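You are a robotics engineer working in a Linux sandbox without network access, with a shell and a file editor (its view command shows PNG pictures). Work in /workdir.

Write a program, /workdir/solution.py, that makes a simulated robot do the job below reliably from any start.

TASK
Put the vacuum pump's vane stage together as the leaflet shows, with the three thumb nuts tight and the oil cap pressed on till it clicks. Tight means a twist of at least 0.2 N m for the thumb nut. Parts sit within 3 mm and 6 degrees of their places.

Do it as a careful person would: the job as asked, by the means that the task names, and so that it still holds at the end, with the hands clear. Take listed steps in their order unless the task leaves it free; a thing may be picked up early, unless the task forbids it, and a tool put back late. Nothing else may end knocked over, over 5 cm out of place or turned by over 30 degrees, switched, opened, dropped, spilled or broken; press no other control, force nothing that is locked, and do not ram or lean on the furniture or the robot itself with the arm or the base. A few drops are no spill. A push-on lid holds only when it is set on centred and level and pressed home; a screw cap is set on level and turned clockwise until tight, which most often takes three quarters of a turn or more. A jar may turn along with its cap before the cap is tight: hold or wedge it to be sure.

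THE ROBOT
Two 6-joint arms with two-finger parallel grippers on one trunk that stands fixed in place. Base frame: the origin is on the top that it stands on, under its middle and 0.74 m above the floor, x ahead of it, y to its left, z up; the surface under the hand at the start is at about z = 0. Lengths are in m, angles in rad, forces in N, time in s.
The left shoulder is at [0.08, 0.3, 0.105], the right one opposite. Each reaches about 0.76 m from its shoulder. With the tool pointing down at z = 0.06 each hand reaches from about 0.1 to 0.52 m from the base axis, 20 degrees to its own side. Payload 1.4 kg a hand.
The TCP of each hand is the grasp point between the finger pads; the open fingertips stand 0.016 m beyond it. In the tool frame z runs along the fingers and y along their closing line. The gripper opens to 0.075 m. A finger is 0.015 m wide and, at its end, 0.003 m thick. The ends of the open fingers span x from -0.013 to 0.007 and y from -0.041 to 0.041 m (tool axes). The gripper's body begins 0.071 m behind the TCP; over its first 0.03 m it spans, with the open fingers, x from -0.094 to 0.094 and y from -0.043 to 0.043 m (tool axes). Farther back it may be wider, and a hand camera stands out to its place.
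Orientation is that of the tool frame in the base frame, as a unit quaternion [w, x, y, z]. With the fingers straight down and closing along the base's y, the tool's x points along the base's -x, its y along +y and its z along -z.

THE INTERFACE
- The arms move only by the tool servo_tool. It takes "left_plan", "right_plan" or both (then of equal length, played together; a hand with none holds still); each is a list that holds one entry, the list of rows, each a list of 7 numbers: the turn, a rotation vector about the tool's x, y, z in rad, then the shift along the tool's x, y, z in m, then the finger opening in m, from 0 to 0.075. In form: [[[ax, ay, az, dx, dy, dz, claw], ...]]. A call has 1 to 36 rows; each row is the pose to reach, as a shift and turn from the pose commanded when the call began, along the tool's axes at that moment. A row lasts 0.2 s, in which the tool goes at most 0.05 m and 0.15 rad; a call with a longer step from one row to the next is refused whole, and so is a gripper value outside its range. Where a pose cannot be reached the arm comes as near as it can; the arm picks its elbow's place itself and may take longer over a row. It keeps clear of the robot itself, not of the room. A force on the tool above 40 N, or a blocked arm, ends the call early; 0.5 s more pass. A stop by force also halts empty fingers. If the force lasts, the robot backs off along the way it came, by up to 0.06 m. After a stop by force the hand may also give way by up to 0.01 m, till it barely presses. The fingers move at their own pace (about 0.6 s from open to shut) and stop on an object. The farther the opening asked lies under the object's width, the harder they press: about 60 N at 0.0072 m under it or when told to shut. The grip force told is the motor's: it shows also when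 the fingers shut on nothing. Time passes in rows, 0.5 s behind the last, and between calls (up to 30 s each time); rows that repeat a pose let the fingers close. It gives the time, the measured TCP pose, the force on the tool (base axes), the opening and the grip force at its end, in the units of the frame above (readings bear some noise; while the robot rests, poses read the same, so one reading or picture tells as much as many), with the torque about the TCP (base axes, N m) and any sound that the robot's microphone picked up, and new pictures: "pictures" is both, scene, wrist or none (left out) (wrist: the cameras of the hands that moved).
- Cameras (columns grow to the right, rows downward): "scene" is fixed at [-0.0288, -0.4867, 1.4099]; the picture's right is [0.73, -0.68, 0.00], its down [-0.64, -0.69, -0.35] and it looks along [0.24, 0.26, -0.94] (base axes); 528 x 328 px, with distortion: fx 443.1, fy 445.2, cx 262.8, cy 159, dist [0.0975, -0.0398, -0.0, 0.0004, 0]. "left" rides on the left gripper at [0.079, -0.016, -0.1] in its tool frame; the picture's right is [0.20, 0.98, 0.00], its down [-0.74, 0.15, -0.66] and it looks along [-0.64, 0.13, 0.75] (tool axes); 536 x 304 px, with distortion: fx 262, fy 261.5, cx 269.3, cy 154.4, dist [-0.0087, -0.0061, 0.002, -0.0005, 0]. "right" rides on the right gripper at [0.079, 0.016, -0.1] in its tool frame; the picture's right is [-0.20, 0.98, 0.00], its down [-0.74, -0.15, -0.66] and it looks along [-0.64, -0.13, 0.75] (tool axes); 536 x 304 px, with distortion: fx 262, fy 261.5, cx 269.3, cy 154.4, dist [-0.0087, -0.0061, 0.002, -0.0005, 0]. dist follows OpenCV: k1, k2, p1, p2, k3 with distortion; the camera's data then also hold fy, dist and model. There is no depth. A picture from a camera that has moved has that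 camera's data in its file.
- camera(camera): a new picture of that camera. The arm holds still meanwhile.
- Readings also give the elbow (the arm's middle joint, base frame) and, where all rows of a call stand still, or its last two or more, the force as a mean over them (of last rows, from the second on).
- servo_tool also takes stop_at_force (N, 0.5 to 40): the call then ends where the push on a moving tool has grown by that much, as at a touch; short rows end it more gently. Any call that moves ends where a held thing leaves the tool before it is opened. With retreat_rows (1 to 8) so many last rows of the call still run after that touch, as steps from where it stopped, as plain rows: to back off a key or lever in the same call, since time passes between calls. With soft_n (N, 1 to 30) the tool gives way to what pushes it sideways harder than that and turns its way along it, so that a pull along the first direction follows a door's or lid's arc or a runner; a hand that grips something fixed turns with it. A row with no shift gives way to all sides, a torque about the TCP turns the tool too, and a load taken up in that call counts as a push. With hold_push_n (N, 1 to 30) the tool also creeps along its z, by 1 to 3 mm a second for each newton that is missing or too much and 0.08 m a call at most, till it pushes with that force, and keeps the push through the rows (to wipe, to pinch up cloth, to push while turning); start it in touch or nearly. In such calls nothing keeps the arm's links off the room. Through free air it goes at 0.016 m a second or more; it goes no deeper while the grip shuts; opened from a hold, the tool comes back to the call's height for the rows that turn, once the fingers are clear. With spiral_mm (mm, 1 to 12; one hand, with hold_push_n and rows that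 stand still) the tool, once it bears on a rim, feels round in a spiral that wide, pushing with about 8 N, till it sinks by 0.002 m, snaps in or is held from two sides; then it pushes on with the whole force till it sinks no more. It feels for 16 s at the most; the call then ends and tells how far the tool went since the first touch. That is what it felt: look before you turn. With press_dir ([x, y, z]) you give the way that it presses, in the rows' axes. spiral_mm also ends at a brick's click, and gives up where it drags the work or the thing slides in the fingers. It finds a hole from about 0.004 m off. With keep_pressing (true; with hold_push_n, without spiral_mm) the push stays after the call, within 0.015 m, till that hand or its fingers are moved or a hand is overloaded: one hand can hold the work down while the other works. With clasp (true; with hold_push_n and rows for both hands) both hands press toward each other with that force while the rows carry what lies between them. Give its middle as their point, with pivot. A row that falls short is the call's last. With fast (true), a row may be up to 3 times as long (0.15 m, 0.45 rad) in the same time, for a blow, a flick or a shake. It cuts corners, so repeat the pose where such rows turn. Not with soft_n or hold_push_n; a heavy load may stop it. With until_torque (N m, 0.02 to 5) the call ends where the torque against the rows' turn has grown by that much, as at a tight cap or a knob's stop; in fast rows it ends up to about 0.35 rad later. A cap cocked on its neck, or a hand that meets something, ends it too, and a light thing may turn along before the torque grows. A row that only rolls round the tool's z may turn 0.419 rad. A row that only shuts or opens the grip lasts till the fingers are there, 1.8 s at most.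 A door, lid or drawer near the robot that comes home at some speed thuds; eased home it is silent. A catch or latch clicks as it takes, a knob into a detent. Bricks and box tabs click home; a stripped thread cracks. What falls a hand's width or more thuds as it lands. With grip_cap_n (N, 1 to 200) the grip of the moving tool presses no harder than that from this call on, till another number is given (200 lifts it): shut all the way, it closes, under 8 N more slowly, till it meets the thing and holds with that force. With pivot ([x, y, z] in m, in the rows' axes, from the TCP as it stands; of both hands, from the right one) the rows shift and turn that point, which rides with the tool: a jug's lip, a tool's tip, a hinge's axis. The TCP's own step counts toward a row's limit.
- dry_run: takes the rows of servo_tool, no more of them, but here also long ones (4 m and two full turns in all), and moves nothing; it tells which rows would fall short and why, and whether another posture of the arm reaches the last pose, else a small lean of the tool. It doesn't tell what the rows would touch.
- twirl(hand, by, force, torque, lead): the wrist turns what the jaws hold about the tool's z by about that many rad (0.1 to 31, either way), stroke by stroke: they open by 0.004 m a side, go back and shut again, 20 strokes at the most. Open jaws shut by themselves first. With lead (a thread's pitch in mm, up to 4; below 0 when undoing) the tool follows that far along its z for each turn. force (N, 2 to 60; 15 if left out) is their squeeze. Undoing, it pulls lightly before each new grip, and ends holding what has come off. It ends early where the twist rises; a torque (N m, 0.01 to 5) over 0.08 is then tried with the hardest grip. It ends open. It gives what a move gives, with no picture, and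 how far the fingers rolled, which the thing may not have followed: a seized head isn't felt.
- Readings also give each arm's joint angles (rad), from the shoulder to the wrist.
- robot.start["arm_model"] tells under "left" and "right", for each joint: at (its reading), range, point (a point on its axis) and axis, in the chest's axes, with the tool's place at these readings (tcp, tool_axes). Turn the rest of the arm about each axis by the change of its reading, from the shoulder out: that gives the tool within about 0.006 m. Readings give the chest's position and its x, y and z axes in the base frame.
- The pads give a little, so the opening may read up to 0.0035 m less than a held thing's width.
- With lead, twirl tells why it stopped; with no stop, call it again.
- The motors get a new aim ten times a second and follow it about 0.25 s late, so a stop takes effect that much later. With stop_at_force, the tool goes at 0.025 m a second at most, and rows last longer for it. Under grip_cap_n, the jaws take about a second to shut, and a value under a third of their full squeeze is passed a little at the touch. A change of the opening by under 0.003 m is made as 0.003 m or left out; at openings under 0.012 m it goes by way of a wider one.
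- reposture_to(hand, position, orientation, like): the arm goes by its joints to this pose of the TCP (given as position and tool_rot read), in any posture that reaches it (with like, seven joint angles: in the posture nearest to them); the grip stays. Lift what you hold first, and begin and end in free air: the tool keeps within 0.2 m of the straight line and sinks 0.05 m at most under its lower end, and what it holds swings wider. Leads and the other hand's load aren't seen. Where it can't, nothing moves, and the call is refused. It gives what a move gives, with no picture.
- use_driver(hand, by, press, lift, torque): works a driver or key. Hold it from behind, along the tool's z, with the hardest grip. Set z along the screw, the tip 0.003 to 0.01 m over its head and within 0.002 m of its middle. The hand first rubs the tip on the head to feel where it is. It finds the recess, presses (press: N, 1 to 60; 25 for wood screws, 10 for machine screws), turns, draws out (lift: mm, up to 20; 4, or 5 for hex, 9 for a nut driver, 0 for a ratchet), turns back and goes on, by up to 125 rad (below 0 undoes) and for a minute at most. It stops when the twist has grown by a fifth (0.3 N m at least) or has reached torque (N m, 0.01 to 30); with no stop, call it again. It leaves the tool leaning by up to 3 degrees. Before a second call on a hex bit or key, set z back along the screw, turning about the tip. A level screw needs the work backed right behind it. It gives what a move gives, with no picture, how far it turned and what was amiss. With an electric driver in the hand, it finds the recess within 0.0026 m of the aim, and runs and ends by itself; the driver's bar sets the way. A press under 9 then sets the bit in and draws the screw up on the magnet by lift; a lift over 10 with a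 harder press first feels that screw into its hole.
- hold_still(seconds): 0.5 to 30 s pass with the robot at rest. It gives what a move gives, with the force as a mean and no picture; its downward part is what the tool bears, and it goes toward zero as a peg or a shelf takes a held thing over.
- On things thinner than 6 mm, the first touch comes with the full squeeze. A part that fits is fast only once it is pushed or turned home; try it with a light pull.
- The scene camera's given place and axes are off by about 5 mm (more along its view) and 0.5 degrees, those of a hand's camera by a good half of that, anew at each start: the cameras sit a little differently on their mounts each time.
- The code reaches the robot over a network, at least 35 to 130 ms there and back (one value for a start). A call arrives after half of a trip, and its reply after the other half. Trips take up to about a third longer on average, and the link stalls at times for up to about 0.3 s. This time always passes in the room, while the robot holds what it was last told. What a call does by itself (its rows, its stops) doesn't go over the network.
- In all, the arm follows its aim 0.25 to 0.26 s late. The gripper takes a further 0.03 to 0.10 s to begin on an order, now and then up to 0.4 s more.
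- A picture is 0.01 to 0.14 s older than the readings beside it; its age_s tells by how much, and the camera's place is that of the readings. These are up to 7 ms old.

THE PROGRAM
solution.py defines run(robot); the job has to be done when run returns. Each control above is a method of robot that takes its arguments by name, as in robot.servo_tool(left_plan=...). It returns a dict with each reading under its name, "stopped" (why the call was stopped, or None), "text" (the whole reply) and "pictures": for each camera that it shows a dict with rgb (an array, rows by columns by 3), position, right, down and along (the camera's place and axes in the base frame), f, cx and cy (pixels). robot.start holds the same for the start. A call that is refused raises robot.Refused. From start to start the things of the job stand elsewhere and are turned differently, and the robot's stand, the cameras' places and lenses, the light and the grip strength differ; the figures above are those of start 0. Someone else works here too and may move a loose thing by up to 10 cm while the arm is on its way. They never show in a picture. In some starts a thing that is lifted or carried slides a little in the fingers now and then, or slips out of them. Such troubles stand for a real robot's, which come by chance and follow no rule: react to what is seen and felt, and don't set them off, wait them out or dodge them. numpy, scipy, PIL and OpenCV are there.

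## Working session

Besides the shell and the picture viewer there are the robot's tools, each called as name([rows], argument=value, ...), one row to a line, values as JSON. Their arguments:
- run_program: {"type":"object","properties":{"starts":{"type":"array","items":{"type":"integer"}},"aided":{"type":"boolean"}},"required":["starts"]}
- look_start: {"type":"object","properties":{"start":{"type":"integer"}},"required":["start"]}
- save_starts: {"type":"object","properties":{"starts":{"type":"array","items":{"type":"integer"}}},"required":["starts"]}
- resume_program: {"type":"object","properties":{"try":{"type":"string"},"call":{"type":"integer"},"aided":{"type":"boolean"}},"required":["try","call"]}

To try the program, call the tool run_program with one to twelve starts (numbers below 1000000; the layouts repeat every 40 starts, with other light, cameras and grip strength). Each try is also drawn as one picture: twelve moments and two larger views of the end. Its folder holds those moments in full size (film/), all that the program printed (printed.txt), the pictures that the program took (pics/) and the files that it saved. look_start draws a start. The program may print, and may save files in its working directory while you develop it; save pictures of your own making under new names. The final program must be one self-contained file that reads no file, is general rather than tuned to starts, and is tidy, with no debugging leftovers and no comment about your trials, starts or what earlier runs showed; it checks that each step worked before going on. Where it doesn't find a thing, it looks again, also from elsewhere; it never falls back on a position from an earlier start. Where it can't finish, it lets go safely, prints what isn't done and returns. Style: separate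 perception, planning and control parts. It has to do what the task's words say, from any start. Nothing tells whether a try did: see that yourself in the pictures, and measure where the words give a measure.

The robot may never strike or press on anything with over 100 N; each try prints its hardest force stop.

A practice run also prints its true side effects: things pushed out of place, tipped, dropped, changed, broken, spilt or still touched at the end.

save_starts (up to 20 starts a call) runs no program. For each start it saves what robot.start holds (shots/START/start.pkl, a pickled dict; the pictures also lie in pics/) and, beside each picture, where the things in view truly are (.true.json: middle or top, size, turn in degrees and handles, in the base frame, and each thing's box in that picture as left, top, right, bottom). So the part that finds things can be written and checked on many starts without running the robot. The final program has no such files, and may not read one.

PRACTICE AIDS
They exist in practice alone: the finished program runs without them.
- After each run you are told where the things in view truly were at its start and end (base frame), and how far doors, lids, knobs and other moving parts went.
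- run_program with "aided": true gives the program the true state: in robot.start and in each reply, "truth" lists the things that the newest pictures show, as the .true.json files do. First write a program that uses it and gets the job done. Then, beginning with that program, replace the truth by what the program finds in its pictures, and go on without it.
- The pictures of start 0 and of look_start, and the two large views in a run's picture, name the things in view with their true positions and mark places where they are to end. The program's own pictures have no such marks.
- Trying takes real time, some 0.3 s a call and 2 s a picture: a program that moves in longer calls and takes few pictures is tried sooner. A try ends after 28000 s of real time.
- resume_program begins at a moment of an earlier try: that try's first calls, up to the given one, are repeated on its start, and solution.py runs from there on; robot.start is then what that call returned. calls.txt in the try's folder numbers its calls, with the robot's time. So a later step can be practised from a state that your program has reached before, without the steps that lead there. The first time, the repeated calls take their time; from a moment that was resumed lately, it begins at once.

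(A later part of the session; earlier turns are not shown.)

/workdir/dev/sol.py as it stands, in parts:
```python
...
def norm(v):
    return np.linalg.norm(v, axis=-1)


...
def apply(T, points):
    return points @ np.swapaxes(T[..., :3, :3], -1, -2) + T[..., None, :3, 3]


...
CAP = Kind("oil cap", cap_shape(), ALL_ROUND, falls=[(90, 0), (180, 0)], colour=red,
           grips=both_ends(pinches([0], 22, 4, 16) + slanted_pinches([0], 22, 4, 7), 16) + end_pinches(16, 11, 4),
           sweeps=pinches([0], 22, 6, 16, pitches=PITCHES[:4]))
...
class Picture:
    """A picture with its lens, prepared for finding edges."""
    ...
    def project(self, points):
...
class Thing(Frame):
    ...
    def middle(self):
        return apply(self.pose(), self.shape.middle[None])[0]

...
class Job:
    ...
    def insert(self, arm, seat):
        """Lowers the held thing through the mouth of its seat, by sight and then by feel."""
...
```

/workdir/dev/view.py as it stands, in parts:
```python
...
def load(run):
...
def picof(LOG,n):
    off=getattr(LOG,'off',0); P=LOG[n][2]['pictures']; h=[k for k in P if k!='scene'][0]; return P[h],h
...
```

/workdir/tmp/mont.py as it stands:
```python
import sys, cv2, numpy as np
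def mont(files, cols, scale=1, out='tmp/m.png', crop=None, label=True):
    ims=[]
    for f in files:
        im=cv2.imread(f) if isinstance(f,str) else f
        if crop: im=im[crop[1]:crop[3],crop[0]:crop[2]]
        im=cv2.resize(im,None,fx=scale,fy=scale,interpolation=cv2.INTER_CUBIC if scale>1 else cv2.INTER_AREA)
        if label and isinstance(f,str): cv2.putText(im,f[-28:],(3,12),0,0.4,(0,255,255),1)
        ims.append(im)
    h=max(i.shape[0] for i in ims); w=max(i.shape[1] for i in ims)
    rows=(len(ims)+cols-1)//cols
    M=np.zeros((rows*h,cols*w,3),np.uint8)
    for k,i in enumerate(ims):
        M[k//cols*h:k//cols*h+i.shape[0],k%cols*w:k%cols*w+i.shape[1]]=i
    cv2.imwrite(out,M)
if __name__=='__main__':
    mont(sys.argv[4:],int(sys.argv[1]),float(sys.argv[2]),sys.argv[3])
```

run_program(starts=[23,34,13,21,22,24,25,30], aided=true)

```text
start 23: the program ran to its end; ended at 1434 s after 640 calls; force stops 0; side effects: none; picture: runs/031_start23/film.png
truly, at the start (base frame, m): dowel pin middle [0.38, 0.182, 0.021], turned -90.0 degrees; slotted rotor middle [0.224, 0.177, 0.014], turned -79.0 degrees; stator ring middle [0.403, 0.024, 0.014], turned -9.0 degrees; vane middle [0.23, -0.333, 0.018], turned 0.0 degrees; vane middle [0.23, -0.371, 0.018], turned 0.0 degrees; vane middle [0.23, -0.409, 0.018], turned 0.0 degrees; vane middle [0.23, -0.447, 0.018], turned 0.0 degrees; end cover middle [0.406, -0.317, 0.016], turned -75.0 degrees; thumb nut middle [0.14, -0.149, 0.011], turned 159.0 degrees; thumb nut middle [0.131, -0.331, 0.011], turned 91.0 degrees; thumb nut middle [0.378, -0.146, 0.011], turned 47.0 degrees; oil cap middle [0.186, -0.01, 0.008], turned -86.0 degrees; oil can middle [0.66, 0.35, 0.093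], turned -75.0 degrees; leaflet middle [0.605, -0.326, 0.133], turned -95.0 degrees
truly, at the end (base frame, m): dowel pin middle [0.323, -0.109, 0.057], turned 178.0 degrees; stator ring middle [0.309, -0.15, 0.066], turned -90.0 degrees; end cover middle [0.295, -0.141, 0.096], turned 30.0 degrees; thumb nut middle [0.347, -0.15, 0.099], turned -97.0 degrees; thumb nut middle [0.277, -0.191, 0.099], turned 40.0 degrees; thumb nut middle [0.277, -0.109, 0.099], turned 0.0 degrees; oil cap middle [0.3, -0.149, 0.11], turned -147.0 degrees; leaflet middle [0.605, -0.326, 0.133], turned -95.0 degrees
thumb nut: the fingers do not get to it
The vane stage is together, the nuts are tight and the cap is on.

start 34: the program ran to its end; ended at 2790 s after 977 calls; force stops 1, the hardest at 40 N; side effects: none; picture: runs/031_start34/film.png
truly, at the start (base frame, m): slotted rotor middle [0.103, -0.163, 0.014], turned -80.0 degrees; stator ring middle [0.341, -0.096, 0.014], turned 63.0 degrees; vane middle [0.23, -0.483, 0.018], turned 0.0 degrees; vane middle [0.23, -0.521, 0.018], turned 0.0 degrees; vane middle [0.23, -0.559, 0.018], turned 0.0 degrees; vane middle [0.23, -0.597, 0.018], turned 0.0 degrees; end cover middle [0.343, -0.498, 0.016], turned 132.0 degrees; thumb nut middle [0.064, -0.478, 0.011], turned -69.0 degrees; thumb nut middle [0.147, -0.28, 0.011], turned 28.0 degrees; oil cap middle [0.433, -0.252, 0.008], turned 34.0 degrees; leaflet middle [0.583, -0.426, 0.133], turned -84.0 degrees; oil can middle [0.66, 0.2, 0.093], turned -75.0 degrees
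truly, at the end (base frame, m): stator ring middle [0.309, -0.3, 0.066], turned -90.0 degrees; end cover middle [0.296, -0.308, 0.096], turned 150.0 degrees; thumb nut middle [0.277, -0.259, 0.099], turned 98.0 degrees; thumb nut middle [0.347, -0.3, 0.099], turned -49.0 degrees; thumb nut middle [0.277, -0.341, 0.099], turned -93.0 degrees; oil cap middle [0.441, 0.037, 0.008], turned -156.0 degrees; leaflet middle [0.583, -0.426, 0.133], turned -84.0 degrees
thumb nut: the fingers do not get to it
oil cap: no grip on it is left to try
oil cap: no grip on it is left to try
oil cap: it does not go in
oil cap: it does not go in
oil cap: it does not go in
oil cap: it does not go in
oil cap: it does not go in
oil cap: it does not go in
oil cap: it does not go in
oil cap: it does not go in
oil cap: it does not go in
oil cap: it does not go in
^^^^^^^^^^^^^^^^^^^^^^^^^^
  File "solution.py", line 1775, in persist
    raise Impasse(f"{name}: giving up")
<run_path>.Impasse: oil cap: giving up

Not done: 1 x oil cap.

start 13: the program ran to its end; ended at 1534 s after 663 calls; force stops 0; side effects: none; picture: runs/031_start13/film.png
truly, at the start (base frame, m): dowel pin middle [0.38, 0.232, 0.021], turned -90.0 degrees; dowel pin middle [0.38, 0.188, 0.021], turned -90.0 degrees; slotted rotor middle [0.512, 0.162, 0.014], turned 57.0 degrees; stator ring middle [0.206, 0.092, 0.014], turned 128.0 degrees; vane middle [0.23, -0.359, 0.018], turned 0.0 degrees; end cover middle [0.403, -0.422, 0.016], turned 123.0 degrees; thumb nut middle [0.185, -0.112, 0.011], turned 36.0 degrees; thumb nut middle [0.404, -0.177, 0.011], turned 119.0 degrees; thumb nut middle [0.318, -0.301, 0.011], turned 126.0 degrees; oil cap middle [0.403, 0.107, 0.008],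 turned 106.0 degrees; leaflet middle [0.633, -0.299, 0.133], turned -93.0 degrees; oil can middle [0.66, 0.4, 0.093], turned -75.0 degrees
truly, at the end (base frame, m): dowel pin middle [0.323, -0.141, 0.057], turned -16.0 degrees; dowel pin middle [0.323, -0.059, 0.057], turned 14.0 degrees; slotted rotor middle [0.297, -0.1, 0.066], turned 1.0 degrees; stator ring middle [0.309, -0.1, 0.066], turned -90.0 degrees; vane middle [0.278, -0.101, 0.066], turned 3.0 degrees; vane middle [0.297, -0.119, 0.066], turned -89.0 degrees; vane middle [0.297, -0.081, 0.066], turned 91.0 degrees; vane middle [0.319, -0.1, 0.066], turned -1.0 degrees; end cover middle [0.296, -0.108, 0.095], turned 150.0 degrees; thumb nut middle [0.347, -0.1, 0.099], turned -2.0 degrees; thumb nut middle [0.277, -0.141, 0.099], turned 127.0 degrees; thumb nut middle [0.277, -0.059, 0.099], turned 111.0 degrees; oil cap middle [0.3, -0.1, 0.11], turned 31.0 degrees
The vane stage is together, the nuts are tight and the cap is on.

start 21: the program ran to its end; ended at 1315 s after 556 calls; force stops 0; side effects: none; picture: runs/031_start21/film.png
truly, at the start (base frame, m): dowel pin middle [0.38, 0.132, 0.021], turned -90.0 degrees; slotted rotor middle [0.225, 0.014, 0.014], turned -148.0 degrees; stator ring middle [0.11, -0.137, 0.014], turned -109.0 degrees; vane middle [0.23, -0.383, 0.018], turned 0.0 degrees; vane middle [0.23, -0.421, 0.018], turned 0.0 degrees; vane middle [0.23, -0.459, 0.018], turned 0.0 degrees; vane middle [0.23, -0.497, 0.018], turned 0.0 degrees; end cover middle [0.129, -0.436, 0.016], turned 14.0 degrees; thumb nut middle [0.516, -0.194, 0.011], turned -40.0 degrees; thumb nut middle [0.352, -0.379, 0.011], turned -49.0 degrees;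 oil cap middle [0.448, -0.259, 0.008], turned -38.0 degrees; leaflet middle [0.623, -0.459, 0.133], turned -89.0 degrees; oil can middle [0.66, 0.3, 0.093], turned -75.0 degrees
truly, at the end (base frame, m): dowel pin middle [0.323, -0.241, 0.057], turned -62.0 degrees; dowel pin middle [0.323, -0.16, 0.057], turned -104.0 degrees; slotted rotor middle [0.297, -0.2, 0.066], turned -90.0 degrees; stator ring middle [0.309, -0.2, 0.066], turned -90.0 degrees; end cover middle [0.295, -0.191, 0.096], turned 30.0 degrees; thumb nut middle [0.277, -0.241, 0.099], turned 27.0 degrees; thumb nut middle [0.277, -0.159, 0.099], turned -121.0 degrees; leaflet middle [0.623, -0.459, 0.133], turned -89.0 degrees
The vane stage is together, the nuts are tight and the cap is on.

start 22: the program ran to its end; ended at 1313 s after 527 calls; force stops 0; side effects: none; picture: runs/031_start22/film.png
truly, at the start (base frame, m): dowel pin middle [0.38, 0.232, 0.021], turned -90.0 degrees; dowel pin middle [0.38, 0.188, 0.021], turned -90.0 degrees; slotted rotor middle [0.207, 0.233, 0.014], turned -16.0 degrees; stator ring middle [0.12, -0.104, 0.014], turned 91.0 degrees; end cover middle [0.324, -0.554, 0.016], turned 61.0 degrees; thumb nut middle [0.432, -0.263, 0.011], turned 28.0 degrees; thumb nut middle [0.382, -0.232, 0.011], turned 62.0 degrees; oil cap middle [0.463, -0.08, 0.008], turned 63.0 degrees; leaflet middle [0.617, -0.349, 0.133], turned -90.0 degrees; oil can middle [0.66, 0.4, 0.093], turned -75.0 degrees
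truly, at the end (base frame, m): dowel pin middle [0.323, -0.141, 0.057], turned -31.0 degrees; dowel pin middle [0.324, -0.059, 0.057], turned 13.0 degrees; stator ring middle [0.309, -0.1, 0.066], turned -90.0 degrees; end cover middle [0.31, -0.099, 0.095], turned -90.0 degrees; thumb nut middle [0.347, -0.1, 0.099], turned -8.0 degrees; thumb nut middle [0.277, -0.141, 0.099], turned 51.0 degrees; thumb nut middle [0.277, -0.059, 0.099], turned 56.0 degrees; oil cap middle [0.3, -0.099, 0.11], turned 4.0 degrees; leaflet middle [0.617, -0.349, 0.133], turned -90.0 degrees
The vane stage is together, the nuts are tight and the cap is on.

start 24: the program ran to its end; ended at 1394 s after 614 calls; force stops 0; side effects: none; picture: runs/031_start24/film.png
truly, at the start (base frame, m): dowel pin middle [0.38, 0.232, 0.021], turned -90.0 degrees; dowel pin middle [0.38, 0.188, 0.021], turned -90.0 degrees; slotted rotor middle [0.165, -0.019, 0.014], turned 152.0 degrees; stator ring middle [0.431, 0.063, 0.014], turned -79.0 degrees; end cover middle [0.367, -0.397, 0.016], turned -170.0 degrees; thumb nut middle [0.154, -0.214, 0.011], turned -121.0 degrees; thumb nut middle [0.165, -0.161, 0.011], turned 6.0 degrees; thumb nut middle [0.427, -0.057, 0.011], turned 9.0 degrees; oil cap middle [0.193, -0.089, 0.008], turned -112.0 degrees; leaflet middle [0.555, -0.301, 0.133], turned -91.0 degrees; oil can middle [0.66, 0.4, 0.093], turned -75.0 degrees
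truly, at the end (base frame, m): stator ring middle [0.309, -0.1, 0.066], turned -90.0 degrees; end cover middle [0.295, -0.108, 0.096], turned 150.0 degrees; thumb nut middle [0.277, -0.141, 0.099], turned 161.0 degrees; thumb nut middle [0.277, -0.059, 0.099], turned 5.0 degrees; thumb nut middle [0.347, -0.1, 0.099], turned -132.0 degrees; oil cap middle [0.3, -0.099, 0.11], turned 159.0 degrees; leaflet middle [0.555, -0.301, 0.133], turned -91.0 degrees
The vane stage is together, the nuts are tight and the cap is on.

start 25: the program ran to its end; ended at 1423 s after 661 calls; force stops 0; side effects: none; picture: runs/031_start25/film.png
truly, at the start (base frame, m): dowel pin middle [0.38, 0.332, 0.021], turned -90.0 degrees; dowel pin middle [0.38, 0.288, 0.021], turned -90.0 degrees; slotted rotor middle [0.143, 0.173, 0.014], turned 34.0 degrees; stator ring middle [0.558, 0.154, 0.014], turned -6.0 degrees; end cover middle [0.179, -0.424, 0.016], turned 135.0 degrees; thumb nut middle [0.298, -0.162, 0.011], turned 45.0 degrees; thumb nut middle [0.419, -0.03, 0.011], turned -144.0 degrees; thumb nut middle [0.407, -0.207, 0.011], turned 100.0 degrees; oil cap middle [0.309, 0.145, 0.008], turned -30.0 degrees; leaflet middle [0.623, -0.184, 0.133], turned -83.0 degrees; oil can middle [0.66, 0.5, 0.093], turned -75.0 degrees; parts bin middle [0.62, -0.58, 0.063], turned -92.0 degrees
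truly, at the end (base frame, m): stator ring middle [0.309, 0.0, 0.066], turned -90.0 degrees; end cover middle [0.31, 0.001, 0.095], turned -90.0 degrees; thumb nut middle [0.347, 0.0, 0.099], turned -127.0 degrees; thumb nut middle [0.277, -0.041, 0.099], turned -136.0 degrees; thumb nut middle [0.277, 0.041, 0.099], turned 165.0 degrees; oil cap middle [0.3, 0.001, 0.11], turned -135.0 degrees
The vane stage is together, the nuts are tight and the cap is on.

start 30: the program ran to its end; ended at 1585 s after 804 calls; force stops 0; side effects: none; picture: runs/031_start30/film.png
truly, at the start (base frame, m): dowel pin middle [0.38, 0.332, 0.021], turned -90.0 degrees; dowel pin middle [0.38, 0.288, 0.021], turned -90.0 degrees; slotted rotor middle [0.481, 0.362, 0.014], turned -179.0 degrees; stator ring middle [0.156, 0.108, 0.014], turned -39.0 degrees; vane middle [0.23, -0.183, 0.018], turned 0.0 degrees; vane middle [0.23, -0.221, 0.018], turned 0.0 degrees; vane middle [0.23, -0.259, 0.018], turned 0.0 degrees; vane middle [0.23, -0.297, 0.018], turned 0.0 degrees; end cover middle [0.319, -0.443, 0.016], turned 84.0 degrees; thumb nut middle [0.282, 0.128, 0.011], turned 94.0 degrees; thumb nut middle [0.097, -0.102, 0.011], turned -19.0 degrees; thumb nut middle [0.397, -0.126, 0.011], turned 178.0 degrees; oil cap middle [0.168, -0.093, 0.008], turned -54.0 degrees; leaflet middle [0.589, -0.2, 0.133], turned -89.0 degrees; oil can middle [0.66, 0.5, 0.093], turned -75.0 degrees; parts bin middle [0.62, -0.58, 0.063], turned -92.0 degrees
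truly, at the end (base frame, m): dowel pin middle [0.323, 0.041, 0.057], turned -75.0 degrees; stator ring middle [0.309, 0.001, 0.066], turned -90.0 degrees; end cover middle [0.295, 0.009, 0.096], turned 30.0 degrees; thumb nut middle [0.277, -0.041, 0.099], turned -148.0 degrees; thumb nut middle [0.277, 0.041, 0.099], turned -73.0 degrees; thumb nut middle [0.347, 0.0, 0.099], turned -2.0 degrees; oil cap middle [0.3, 0.001, 0.11], turned -100.0 degrees
The vane stage is together, the nuts are tight and the cap is on.
```

```bash
cd /workdir; dev/rep 31; grep -n -e DONE -e TROUBLE -e "] grip" -e found runs/031_start34/trace.txt | tail -42 | cut -c1-150
```

```text
== start13 calls 663 done 15 spirals 6 tamps 0 | 0.46 0.27 0.45 0.45 0.44 0.50 
== start21 calls 556 done 15 spirals 2 tamps 0 | 0.45 0.44 0.46 0.60 0.43 
== start22 calls 527 done 15 spirals 4 tamps 0 | 0.44 0.43 0.51 0.54 0.50 
[277] MOVED thumb nut
== start23 calls 640 done 15 spirals 3 tamps 0 | 0.46 0.20 0.43 0.45 0.48 0.58 
[322] TROUBLE the fingers do not get to it
[498] gap 0.0737 F [-0.1, 0.6, 0.4] {'right hand out of reach, approached as far as the arm can': "row 3 (row 3: the arm would meet the robot's body; 
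== start24 calls 614 done 15 spirals 4 tamps 0 | 0.47 0.44 0.45 0.67 0.67 
== start25 calls 661 done 15 spirals 5 tamps 0 | 0.44 0.38 0.48 0.52 0.44 0.50 
== start30 calls 804 done 15 spirals 5 tamps 0 | 0.44 0.32 0.43 0.49 0.58 0.45 
== start34 calls 977 done 15 spirals 43 tamps 0 | 0.46 0.50 0.53 0.53 0.60 
[61] MOVED rotor
[393] TROUBLE the fingers do not get to it
[403] gap 0.025 F [1.0, 1.1, -3.1] stopped in row 6 (right hand): the force on the tool passed its limit at 40 N (the readings are from after the stop
[529] MOVED oil cap
[532] TROUBLE no grip on it is left to try
[559] TROUBLE no grip on it is left to try
[621] TROUBLE it does not go in
[667] TROUBLE it does not go in
[703] TROUBLE it does not go in
[737] TROUBLE it does not go in
[777] TROUBLE it does not go in
[813] TROUBLE it does not go in
613:[137] DONE vane
616:[138] grip vane right yaw 2 pitch 9 10 6 aside 0.0 open 22 room 9 0.03
681:[151] DONE vane
687:[155] grip end cover right yaw 12 pitch 10 10 28 aside 0.0 open 43 room 59 0.03
744:[169] DONE end cover
747:[170] grip thumb nut right yaw -120 pitch 10 10 26 aside 0.0 open 42 room 1000 0.03
1004:[269] DONE thumb nut
1007:[270] grip thumb nut right yaw -90 pitch -20 -20 26 aside 0.0 open 36 room 4 0.03
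1292:[379] DONE thumb nut
1299:[384] grip thumb nut right yaw 62 pitch -45 -45 26 aside 0.0 open 36 room 4 0.06
1328:[393] TROUBLE the fingers do not get to it
1333:[397] grip thumb nut right yaw -13 pitch -10 -10 26 aside 0.019 open 68 room 1 0.045
1612:[506] DONE thumb nut
1645:[514] DONE thumb nut
1678:[525] DONE thumb nut
1681:[526] grip oil cap right yaw 75 pitch 10 10 22 aside 0.0 open 38 room 13 0.03
1705:[532] found oil cap 0.92 118 [ 432.7 -160.8    8. ] [-0.  0. -1.] 152
1706:[532] TROUBLE no grip on it is left to try
1715:[538] grip oil cap right yaw 15 pitch 50 -50 22 aside 0.0 open 35 room 6 0.03
1764:[559] TROUBLE no grip on it is left to try
1772:[564] grip oil cap right yaw 148 pitch -40 -50 22 aside 0.0 open 38 room 63 0.03
1830:[582] grip oil cap right yaw 133 pitch -40 50 22 aside 0.0 open 38 room 1000 0.03
2069:[621] TROUBLE it does not go in
2090:[632] grip oil cap right yaw 154 pitch -40 50 22 aside 0.0 open 38 room 1000 0.03
2290:[667] TROUBLE it does not go in
2324:[677] grip oil cap right yaw 9 pitch 10 10 22 aside 0.0 open 38 room 71 0.03
2489:[703] TROUBLE it does not go in
2508:[713] grip oil cap right yaw -56 pitch 10 10 22 aside 0.0 open 38 room 27 0.03
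2651:[737] TROUBLE it does not go in
2689:[749] grip oil cap right yaw -56 pitch 10 10 22 aside 0.0 open 38 room 25 0.03
2841:[777] TROUBLE it does not go in
2867:[787] grip oil cap right yaw -6 pitch 10 10 22 aside 0.0 open 38 room 54 0.03
3011:[813] TROUBLE it does not go in
3037:[824] grip oil cap right yaw 17 pitch 10 10 22 aside 0.0 open 38 room 36 0.03
3197:[853] TROUBLE it does not go in
3229:[864] grip oil cap right yaw -12 pitch 10 10 22 aside 0.0 open 38 room 48 0.03
3373:[890] TROUBLE it does not go in
3404:[902] grip oil cap right yaw 2 pitch 10 10 22 aside 0.0 open 38 room 62 0.03
3533:[926] TROUBLE it does not go in
3560:[937] grip oil cap right yaw 42 pitch 10 10 22 aside 0.0 open 38 room 1000 0.03
3709:[965] TROUBLE it does not go in
3712:    job.complete(seat); job.log.append(seat); say('DONE',seat.kind.name);  checkpoint(job)
```

```bash
cd /workdir; sed -n 1695,1712p runs/031_start34/trace.txt | cut -c1-140; cat dev/view.py | head -40; sed -n 1,285p src/20_shapes.py
```

```text
[531]      see pump base sup 0.79 len  748 chi   5.3 [-0.2  0.3  0.2 -1.   0.5 -0.9]
[531]      see end cover sup 0.67 len  594 chi   0.8 [ 0.   0.1 -0.   0.1  0.   0.2]
[531]      see stator ri sup 0.77 len  343 chi   4.4 [ 0.5 -0.   0.2  0.5  0.1 -0.1]
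[531]      see thumb nut sup 0.79 len  250 chi  26.1 [ 2.2  0.6 -0.  -0.5  0.4  1. ]
[531]      see thumb nut sup 0.75 len  230 chi   2.0 [-0.1  0.2 -0.   0.  -0.2  0.2]
[532]   servo_tool right rows 16 t 1308.8 gap 0.0 F [0.4, -0.6, 0.6] M [-0.03, 0.01, -0.01]  {'stops so far': '1, the hardest at 40 N'}
[532]      see pump base sup 0.94 len  260 chi   0.6 [ 0.1 -0.1 -0.1  0.3 -0.3  0.2]
[532]      see end cover sup 0.70 len  532 chi  26.5 [ 0.3  0.8 -0.3 -0.3 -0.1 -0.2]
[532]      see stator ri sup 0.61 len  375 chi   6.4 [ 0.3 -0.3  0.3  0.1  0.1 -0.5]
[532]      see thumb nut sup 0.80 len  266 chi   5.1 [-1.3  0.8 -0.  -0.4 -0.  -0.5]
[532] found oil cap 0.92 118 [ 432.7 -160.8    8. ] [-0.  0. -1.] 152
[532] TROUBLE no grip on it is left to try
[533]   reposture_to right rows 0 t 1310.1 gap 0.0 F [0.5, 0.2, 0.4] M [-0.04, -0.01, -0.03]  {'stops so far': '1, the hardest at 40 N'}
[534]   servo_tool right rows 7 t 1312.1 gap 0.0 F [-0.6, 0.1, -0.3] M [0.0, -0.01, -0.01]  {'stops so far': '1, the hardest at 40 N'}
[535]   servo_tool right rows 7 t 1314.0 gap 0.0 F [-0.1, -0.3, -0.2] M [0.0, -0.04, -0.02]  {'stops so far': '1, the hardest at 40 N'}
[536]   servo_tool right rows 13 t 1317.4 gap 0.0746 F [1.6, -0.4, 0.4] M [-0.04, 0.01, 0.01]  {'stops so far': '1, the hardest at 40 N'}
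[536]      see pump base sup 0.96 len  440 chi   0.7 [ 0.1  0.   0.1 -0.2  0.6 -0.1]
[536]      see oil cap   sup 0.80 len  110 chi   2.9 [-0.  -0.1  0.   0.9  0.   0.5]
import sys,pickle; sys.path.insert(0,'/workdir/dev'); sys.path.insert(0,'/workdir/tmp')
from sol import *
import sol
from mont import mont
KIND={v.name:v for v in vars(sol).values() if isinstance(v,Kind)}
def load(run):
    import glob
    r,_,st=str(run).partition(':')
    import os
    d=glob.glob(f'/workdir/runs/{int(r):03d}_start{st or "*"}')[0]
    if os.path.exists(d+'/log.pkl'): return pickle.load(open(d+'/log.pkl','rb'))
    def items(f):
        f=open(f,'rb'); out=[]
        while True:
            try: out.append(pickle.load(f))
            except Exception: return out
    LOG=items(d+'/calls.pkl'); LOG[0][1]['n0']=int(open(d+'/n0').read()) if os.path.exists(d+'/n0') else 0
    return LOG,items(d+'/events.pkl')
def picof(LOG,n):
    off=getattr(LOG,'off',0); P=LOG[n][2]['pictures']; h=[k for k in P if k!='scene'][0]; return P[h],h
def blockers(e):
    return [((KIND[n].shape if n else finger_shape(e['gap'],-.0164 if e['hand']=='left' else .0164)),P) for n,P in e['blockers']]
def show(LOG,EV,n,s=1.5,w=800,h=456,at=None,marks=True,n0=0,gamma=.8):
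    p,hand=picof(LOG,n-n0); pic=Picture(p,48); c=np.array([268,152.])
    E=[e for e in EV if e['ev']=='sight' and e['n']==n]
    if at is not None:
        c=pic.project(apply(inverse(Hand(Belief(),hand).camera.local),np.array([[0,0,at]])))[0]
    M=np.array([[-s,0,w/2+c[0]*s],[0,-s,h/2+c[1]*s]],float)
    im=cv2.warpAffine((255*(p['rgb'][:,:,::-1]/255.)**gamma).astype(np.uint8),M,(w,h),flags=cv2.INTER_LANCZOS4)
    for e in E if marks else []:
        o=Outline(pic,KIND[e['name']].shape,e['fit'],blockers(e))
        col=(0,0,255) if e['support']<.45 else (0,255,255) if e['held'] else (0,200,0)
        for u in o.at(e['fit'])[0]@M[:,:2].T+M[:,2]: cv2.circle(im,(int(u[0]*4),int(u[1]*4)),3,col,-1,cv2.LINE_AA,2)
    cv2.putText(im,str(n),(4,16),0,.55,(255,0,255),2); return im
if __name__=='__main__':
    import argparse
    a=argparse.ArgumentParser(); a.add_argument('run'); a.add_argument('ns',nargs='+',type=int); a.add_argument('-s',type=float,default=1.2); a.add_argument('-z',type=float); a.add_argument('-c',type=int,default=3); a.add_argument('-n',action='store_true'); a.add_argument('-W',type=int); a.add_argument('-H',type=int)
    a=a.parse_args(); LOG,EV=load(a.run); n0=LOG[0][1].get('n0',0)
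    w,h=(int(536*a.s),int(304*a.s)) if a.z is None else (a.W or 520,a.H or 420)
    mont([show(LOG,EV,n,a.s,w,h,None if a.z is None else a.z*MM,not a.n,n0) for n in a.ns],a.c,1,'/workdir/tmp/a.png')
# ======================================================================================
# Shapes: the solids and the visible edges of the things (given in mm, kept in m)
# ======================================================================================

class Hull:
    """A convex solid."""

    def __init__(self, corners):
        self.corners = np.array(corners, float)
        planes = np.unique(ConvexHull(self.corners).equations.round(7), axis=0)
        self.normals, self.offsets = planes[:, :3], planes[:, 3]

    def distance(self, points):
        return (points @ self.normals.T + self.offsets).max(-1)

    def hides(self, points, eye, grow):
        height = points @ self.normals.T + self.offsets - grow
        rate = (eye - points) @ self.normals.T
        crossing = -height / np.where(abs(rate) < 1e-12, 1e-12, rate)
        entry = np.where(rate <= -1e-12, crossing, 0).max(1)
        leave = np.where(rate > -1e-12, crossing, 1).min(1)
        return np.maximum(entry, 0) < np.minimum(leave, 1)


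class Tube:
    """An upright cylinder, hollow if it has a bore."""

    def __init__(self, x, y, radius, bore, low, high):
        self.centre, self.radius, self.bore, self.low, self.high = np.array([x, y]), radius, bore, low, high
        self.corners = np.array([[x + radius * np.cos(a), y + radius * np.sin(a), z]
                                 for a in np.arange(8) * np.pi / 4 for z in (low, high)])

    def distance(self, points):
        r = norm(points[..., :2] - self.centre)
        across = np.maximum(r - self.radius, self.bore - r) if self.bore else r - self.radius
        along = np.maximum(self.low - points[..., 2], points[..., 2] - self.high)
        return np.hypot(np.maximum(across, 0), np.maximum(along, 0)) + np.minimum(np.maximum(across, along), 0)

    def hides(self, points, eye, grow):
        ray = eye - points
        rise = np.where(abs(ray[:, 2]) < 1e-12, 1e-12, ray[:, 2])
        a, b = (self.low - grow - points[:, 2]) / rise, (self.high + grow - points[:, 2]) / rise
        entry, leave = np.maximum(np.minimum(a, b), 0), np.minimum(np.maximum(a, b), 1)
        start, way = points[:, :2] - self.centre, ray[:, :2]
        nearest = np.clip(-(start * way).sum(1) / np.maximum((way * way).sum(1), 1e-12), entry, leave)
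        r_near, r_in, r_out = (norm(start + t[:, None] * way) for t in (nearest, entry, leave))
        in_wall = np.maximum(r_in, r_out) > self.bore - grow if self.bore else True
        return (entry < leave) & (r_near < self.radius + grow) & in_wall


class Shape:
    """Solids, sharp edges (as points 1 mm apart), and what shows only against the background: the
    sides of upright cylinders, and the far half of their rounded rims."""

    def __init__(self):
        self.solids, self.sides, self.rounded = [], [], []
        self.points, self.tangents = np.zeros((0, 3)), np.zeros((0, 3))

    def add_edge(self, points, tangents):
        self.points = np.r_[self.points, points * MM]
        self.tangents = np.r_[self.tangents, tangents]

    def line(self, *corners):
        for a, b in zip(np.array(corners[:-1], float), np.array(corners[1:], float)):
            t = np.arange(0.75, norm(b - a) - 0.5, 1.0)[:, None]
            self.add_edge(a + t * unit(b - a), np.tile(unit(b - a), (len(t), 1)))

    def rectangle(self, x0, x1, y0, y1, z):
        self.line((x0, y0, z), (x1, y0, z), (x1, y1, z), (x0, y1, z), (x0, y0, z))

    def circle(self, x, y, z, radius, outside=()):
        """A level circle, less its arcs that lie inside the discs (x, y, radius)."""
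        a = np.linspace(0, 2 * np.pi, int(2 * np.pi * radius), endpoint=False)
        points = np.c_[x + radius * np.cos(a), y + radius * np.sin(a), z + 0 * a]
        keep = np.ones(len(a), bool)
        for disc in outside:
            keep &= norm(points[:, :2] - disc[:2]) > disc[2] - 0.01
        self.add_edge(points[keep], np.c_[-np.sin(a), np.cos(a), 0 * a][keep])

    def block(self, x0, x1, y0, y1, z0, z1, top=True, uprights=True, foot=False):
        self.solids.append(Hull(np.array(list(itertools.product((x0, x1), (y0, y1), (z0, z1)))) * MM))
        for z in [z1] * top + [z0] * foot:
            self.rectangle(x0, x1, y0, y1, z)
        for x, y in itertools.product((x0, x1), (y0, y1)) if uprights else ():
            self.line((x, y, z0), (x, y, z1))

    def cylinder(self, x, y, radius, z0, z1, bore=0.0, top=True, foot=False, sides=True, outside=()):
        self.solids.append(Tube(*np.array([x, y, radius, bore, z0, z1]) * MM))
        for z in [z1] * top + [z0] * foot:
            self.circle(x, y, z, radius, outside)
        if sides:
            self.sides.append(self.solids[-1])

    def finish(self):
        self.corners = np.concatenate([solid.corners for solid in self.solids])
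        self.middle = (self.corners.min(0) + self.corners.max(0)) / 2
        self.radius = norm(self.corners - self.middle).max()
        self.skin = np.r_[self.corners, self.points[::8]]
        return self

    def edges(self, eye):
        """Edge points and their directions as seen from eye, whether hidden or not."""
        points, tangents = [self.points], [self.tangents]
        for tube in self.sides:
            away = eye[:2] - tube.centre
            spread = np.arccos(min(1.0, tube.radius / max(norm(away), 1e-9)))
            z = np.arange(tube.low + 0.75 * MM, tube.high - 0.5 * MM, MM)
            for a in np.arctan2(away[1], away[0]) + np.array([-spread, spread]):
                rim = tube.centre + tube.radius * np.array([np.cos(a), np.sin(a)])
                points.append(np.c_[np.tile(rim, (len(z), 1)), z])
                tangents.append(np.tile(Z, (len(z), 1)))
            if tube in self.rounded:
                a = np.arctan2(away[1], away[0]) + np.arange(spread, 2 * np.pi - spread, MM / tube.radius)
                points.append(np.c_[tube.centre + tube.radius * np.c_[np.cos(a), np.sin(a)], tube.high + 0 * a])
                tangents.append(np.c_[-np.sin(a), np.cos(a), 0 * a])
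        return np.concatenate(points), np.concatenate(tangents)

    def hides(self, points, eye, grow):
        hidden = np.zeros(len(points), bool)
        for solid in self.solids:
            hidden |= solid.hides(points, eye, grow)
        return hidden

    def distance(self, points):
        return np.min([solid.distance(points) for solid in self.solids], axis=0)

    def lowest(self, T):
        return apply(T, self.corners)[:, 2].min()


def on_bolt_circle(*degrees):
    return [(47.0 * np.cos(a * DEG), 47.0 * np.sin(a * DEG)) for a in degrees]


STUDS = on_bolt_circle(0, 120, 240)
DOWELS = on_bolt_circle(60, 300)
SHAFT = (-3.0, 0.0)
PLATE_MM, STUD_MM, STAGE_MM, COVER_MM = 52.0, 51.0, 28.0, 8.5
PIN_PLACES = [(0, -22, 4), (0, 22, 4)]
VANE_PLACES = [(0, y, 4) for y in (-57, -19, 19, 57)]


def pump_shape():
    """The origin is the middle of the bolt circle, on top of the plate."""
    s = Shape()
    s.block(-61, 61, -62, 62, -15.3, 0, foot=True)
    s.block(-59.5, 59.5, -60.7, 60.7, -44.3, -15.3, top=False)
    s.block(-65, 65, -88, 88, -PLATE_MM, -44.3, uprights=False)
    s.block(SHAFT[0] - 4.6, SHAFT[0] + 4.6, -4.6, 4.6, 0, 24.5)
    for x, y in itertools.product((-55, 55), (-76, 76)):
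        s.cylinder(x, y, 6.5, -44.3, -39, top=False, sides=False)
    for x, y in STUDS:
        s.cylinder(x, y, 3.9, 0, STUD_MM)
    for x, y in DOWELS:
        s.circle(x, y, 0, 4.77)
    return s.finish()


def lugged_disc(s, radius, bore, height, lugs, lug_radius, hole_radius):
    discs = [(0, 0, radius)] + [(x, y, lug_radius) for x, y in lugs]
    s.cylinder(0, 0, radius, 0, height, bore=bore, foot=True, outside=discs)
    for x, y in lugs:
        s.cylinder(x, y, lug_radius, 0, height, foot=True, outside=discs)
        s.circle(x, y, height, hole_radius)


def ring_shape():
    s = Shape()
    lugged_disc(s, 38.1, 30.3, STAGE_MM, STUDS + DOWELS, 10.15, 4.9)
    s.circle(0, 0, STAGE_MM, 30.3)
    s.circle(0, 0, 0, 30.3)
    return s.finish()


def cover_shape():
    s = Shape()
    lugged_disc(s, 38.2, 0, COVER_MM, STUDS, 10.8, 4.5)
    s.cylinder(0, 0, 13, COVER_MM, 23.2, foot=True)
    s.cylinder(0, 0, 5.9, 23.2, 31, foot=True)
    return s.finish()


def rotor_shape():
    s = Shape()
    s.cylinder(0, 0, 26, 0, STAGE_MM, foot=True)
    s.rectangle(-5.23, 5.23, -5.23, 5.23, STAGE_MM)
    slot = np.array([[25.8, -3.29, STAGE_MM], [9.7, -3.29, STAGE_MM], [9.7, 3.29, STAGE_MM], [25.8, 3.29, STAGE_MM]])
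    for quarter in spin(Z, np.arange(4) * np.pi / 2):
        s.line(*apply(quarter, slot))
    return s.finish()


def pin_shape():
    s = Shape()
    s.cylinder(0, 0, 3.92, 0.8, 33, foot=True)
    s.circle(0, 0, 34, 3.1)
    return s.finish()


def vane_shape():
    s = Shape()
    s.block(-7.7, 7.7, -2.8, 2.8, 0, 27, foot=True)
    return s.finish()


def nut_shape():
    s = Shape()
    s.cylinder(0, 0, 8.5, 0, 11.3, top=False, foot=True)
    s.cylinder(0, 0, 13, 11.3, 22, top=False, foot=True)
    s.circle(0, 0, 22, 12.4)
    s.circle(0, 0, 22, 4.35)
    s.circle(0, 0, 0, 4.35)
    return s.finish()


def cap_shape():
    s = Shape()
    s.cylinder(0, 0, 11, 0, 14.6, top=False, foot=True)
    s.rounded.append(s.solids[0])
    s.cylinder(0, 0, 9.5, 14.6, 16, sides=False)
    return s.finish()


def rack_shape(width, length, height, foot_length):
    s = Shape()
    s.block(-width, width, -length, length, 4, height)
    s.block(-12, 12, -foot_length, foot_length, 0, 4, uprights=False)
    return s.finish()


def leaflet_shape():
    """A board that leans back on a prop."""
    s = Shape()
    s.solids.append(Hull(np.array([(x, y, z) for y in (-210, 210) for x, z in ((-96, 0), (96, 0), (96, 265))]) * MM))
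    s.line((-96, -210, 1), (96, -210, 265), (96, 210, 265), (-96, 210, 1), (-96, -210, 1))
    return s.finish()


# Levels of a finger from its tip backward: z, the x of its back edge, its thickness.
FINGER = np.array([[15, -6.7, 2.8], [-12.2, -29.8, 7.5], [-48.7, -65, 22.5], [-70, -93, 24.5]])
FINGER_FRONT = 5.7
FINGER_TIP = np.array([(x, 0, FINGER[0, 0]) for x in (FINGER_FRONT, FINGER[0, 1])]) * MM


def finger_shape(gap, camera_y):
    """Both fingers in the tool frame, with the edges that the hand's camera sees well."""
    s = Shape()
    for side in (-1, 1):
        def corner(x, y, z):
            return x, side * (gap / MM / 2 + y), z
        levels = [[corner(x, y, z) for x in (FINGER_FRONT, back) for y in (0, thick)] for z, back, thick in FINGER]
        s.solids += [Hull(np.array(a + b) * MM) for a, b in zip(levels, levels[1:])]
        tip = corner(5.52, 0, 14.96)
        s.line(tip, corner(5.52, 2.8, 14.96), corner(5.75, 7.52, -12.23), corner(5.94, 22.53, -48.66))
        if gap > 12 * MM and gap / 2 - side * camera_y > 4 * MM:
            s.line(tip, corner(-6.73, 0, 14.75), corner(-29.76, 0.78, -12), corner(-55.27, 2.67, -40))
    return s.finish()


def rod(start, end, radius, spacing):
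    """Spheres (x, y, z, radius) along a line."""
    return [(*centre, radius) for centre in np.linspace(start, end, int(norm(np.subtract(end, start)) / spacing) + 2)]


def hand_spheres(gap, camera_y):
    """Spheres in the tool frame that fill the fingers, the gripper and its camera."""
    spheres, y = [], gap / MM / 2
    for side in (-1, 1):
        for z in (13.5, 10, 6, 1, -5, -12, -20, -30, -42, -56):
            back, thick = (np.interp(-z, -FINGER[:, 0], FINGER[:, k]) for k in (1, 2))
            r = thick / 2
            spheres += rod((FINGER_FRONT - r, side * (y + r), z), (back + r, side * (y + r), z), r, max(2.4 * r, 7))
        spheres += rod((-46, side * (y + 12), -30), (-91, side * (y + 22), -70), 2, 15)
    spheres += [(x, y, -86, 18) for x in (-78, -44, -10) for y in (-48, -16, 16, 48)]
    spheres += rod((28, 0, -102), (80, 1.2 * camera_y / MM, -112), 26, 30) + rod((-44, 0, -125), (-44, 0, -166), 40, 50)
    return np.array(spheres) * MM


def guard_spheres(camera_y):
    """Spheres in the tool frame that the robot keeps clear of its own body, whatever the opening."""
    spheres = rod((50, 0.8 * camera_y / MM, -103), (84, 1.15 * camera_y / MM, -115), 29, 20)
    spheres += rod((0, -57, -63), (0, 57, -63), 25, 25) + rod((-89, 0, -78), (-78, 0, -221), 24, 25)
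    for side in (-1, 1):
        spheres += rod((-1, 37 * side, 3), (-87, 55 * side, -67), 24, 20) + rod((3, 53 * side, -34), (-47, 60 * side, -67), 20, 25)
    return np.array(spheres) * MM
```

```bash
cd /workdir; python - <<'E'
import sys; sys.path.insert(0,'/workdir/dev')
from view import *
LOG,EV=load('31:34')
E=[e for e in EV if e['ev']=='sight' and e['name']=='oil cap']
print([e['n'] for e in E][:60])
def crop(n,s=5):
    e=[e for e in E if e['n']==n][0]
    p,h=picof(LOG,n); pic=Picture(p,48); c=pic.project(apply(e['fit'],CAP.shape.middle[None]))[0]
    M=np.array([[-s,0,125+c[0]*s],[0,-s,125+c[1]*s]],float)
    im=cv2.warpAffine(p['rgb'][:,:,::-1].copy(),M,(250,250),flags=cv2.INTER_LANCZOS4)
    cv2.putText(im,f"{n} {e['support']:.2f} {norm(e['fit'][:3,3])*1e3:.0f}",(4,16),0,.5,(255,0,255),1); return im
ns=[e['n'] for e in E if e['support']>.5]
pick=[n for n in ns if n<545][-6:]+[n for n in ns if 665<n<680][:6]+[n for n in ns if 775<n<790][:6]
mont([crop(n) for n in pick],6,1,'/workdir/tmp/a.png')
E
```

```text
[29, 30, 33, 74, 75, 91, 92, 94, 188, 193, 199, 205, 211, 217, 223, 229, 235, 241, 247, 253, 259, 267, 508, 513, 527, 529, 536, 539, 541, 542, 544, 545, 547, 548, 549, 550, 552, 562, 565, 567, 568, 569, 570, 571, 573, 574, 576, 577, 578, 579, 581, 583, 585, 586, 587, 588, 590, 591, 593, 594]
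```

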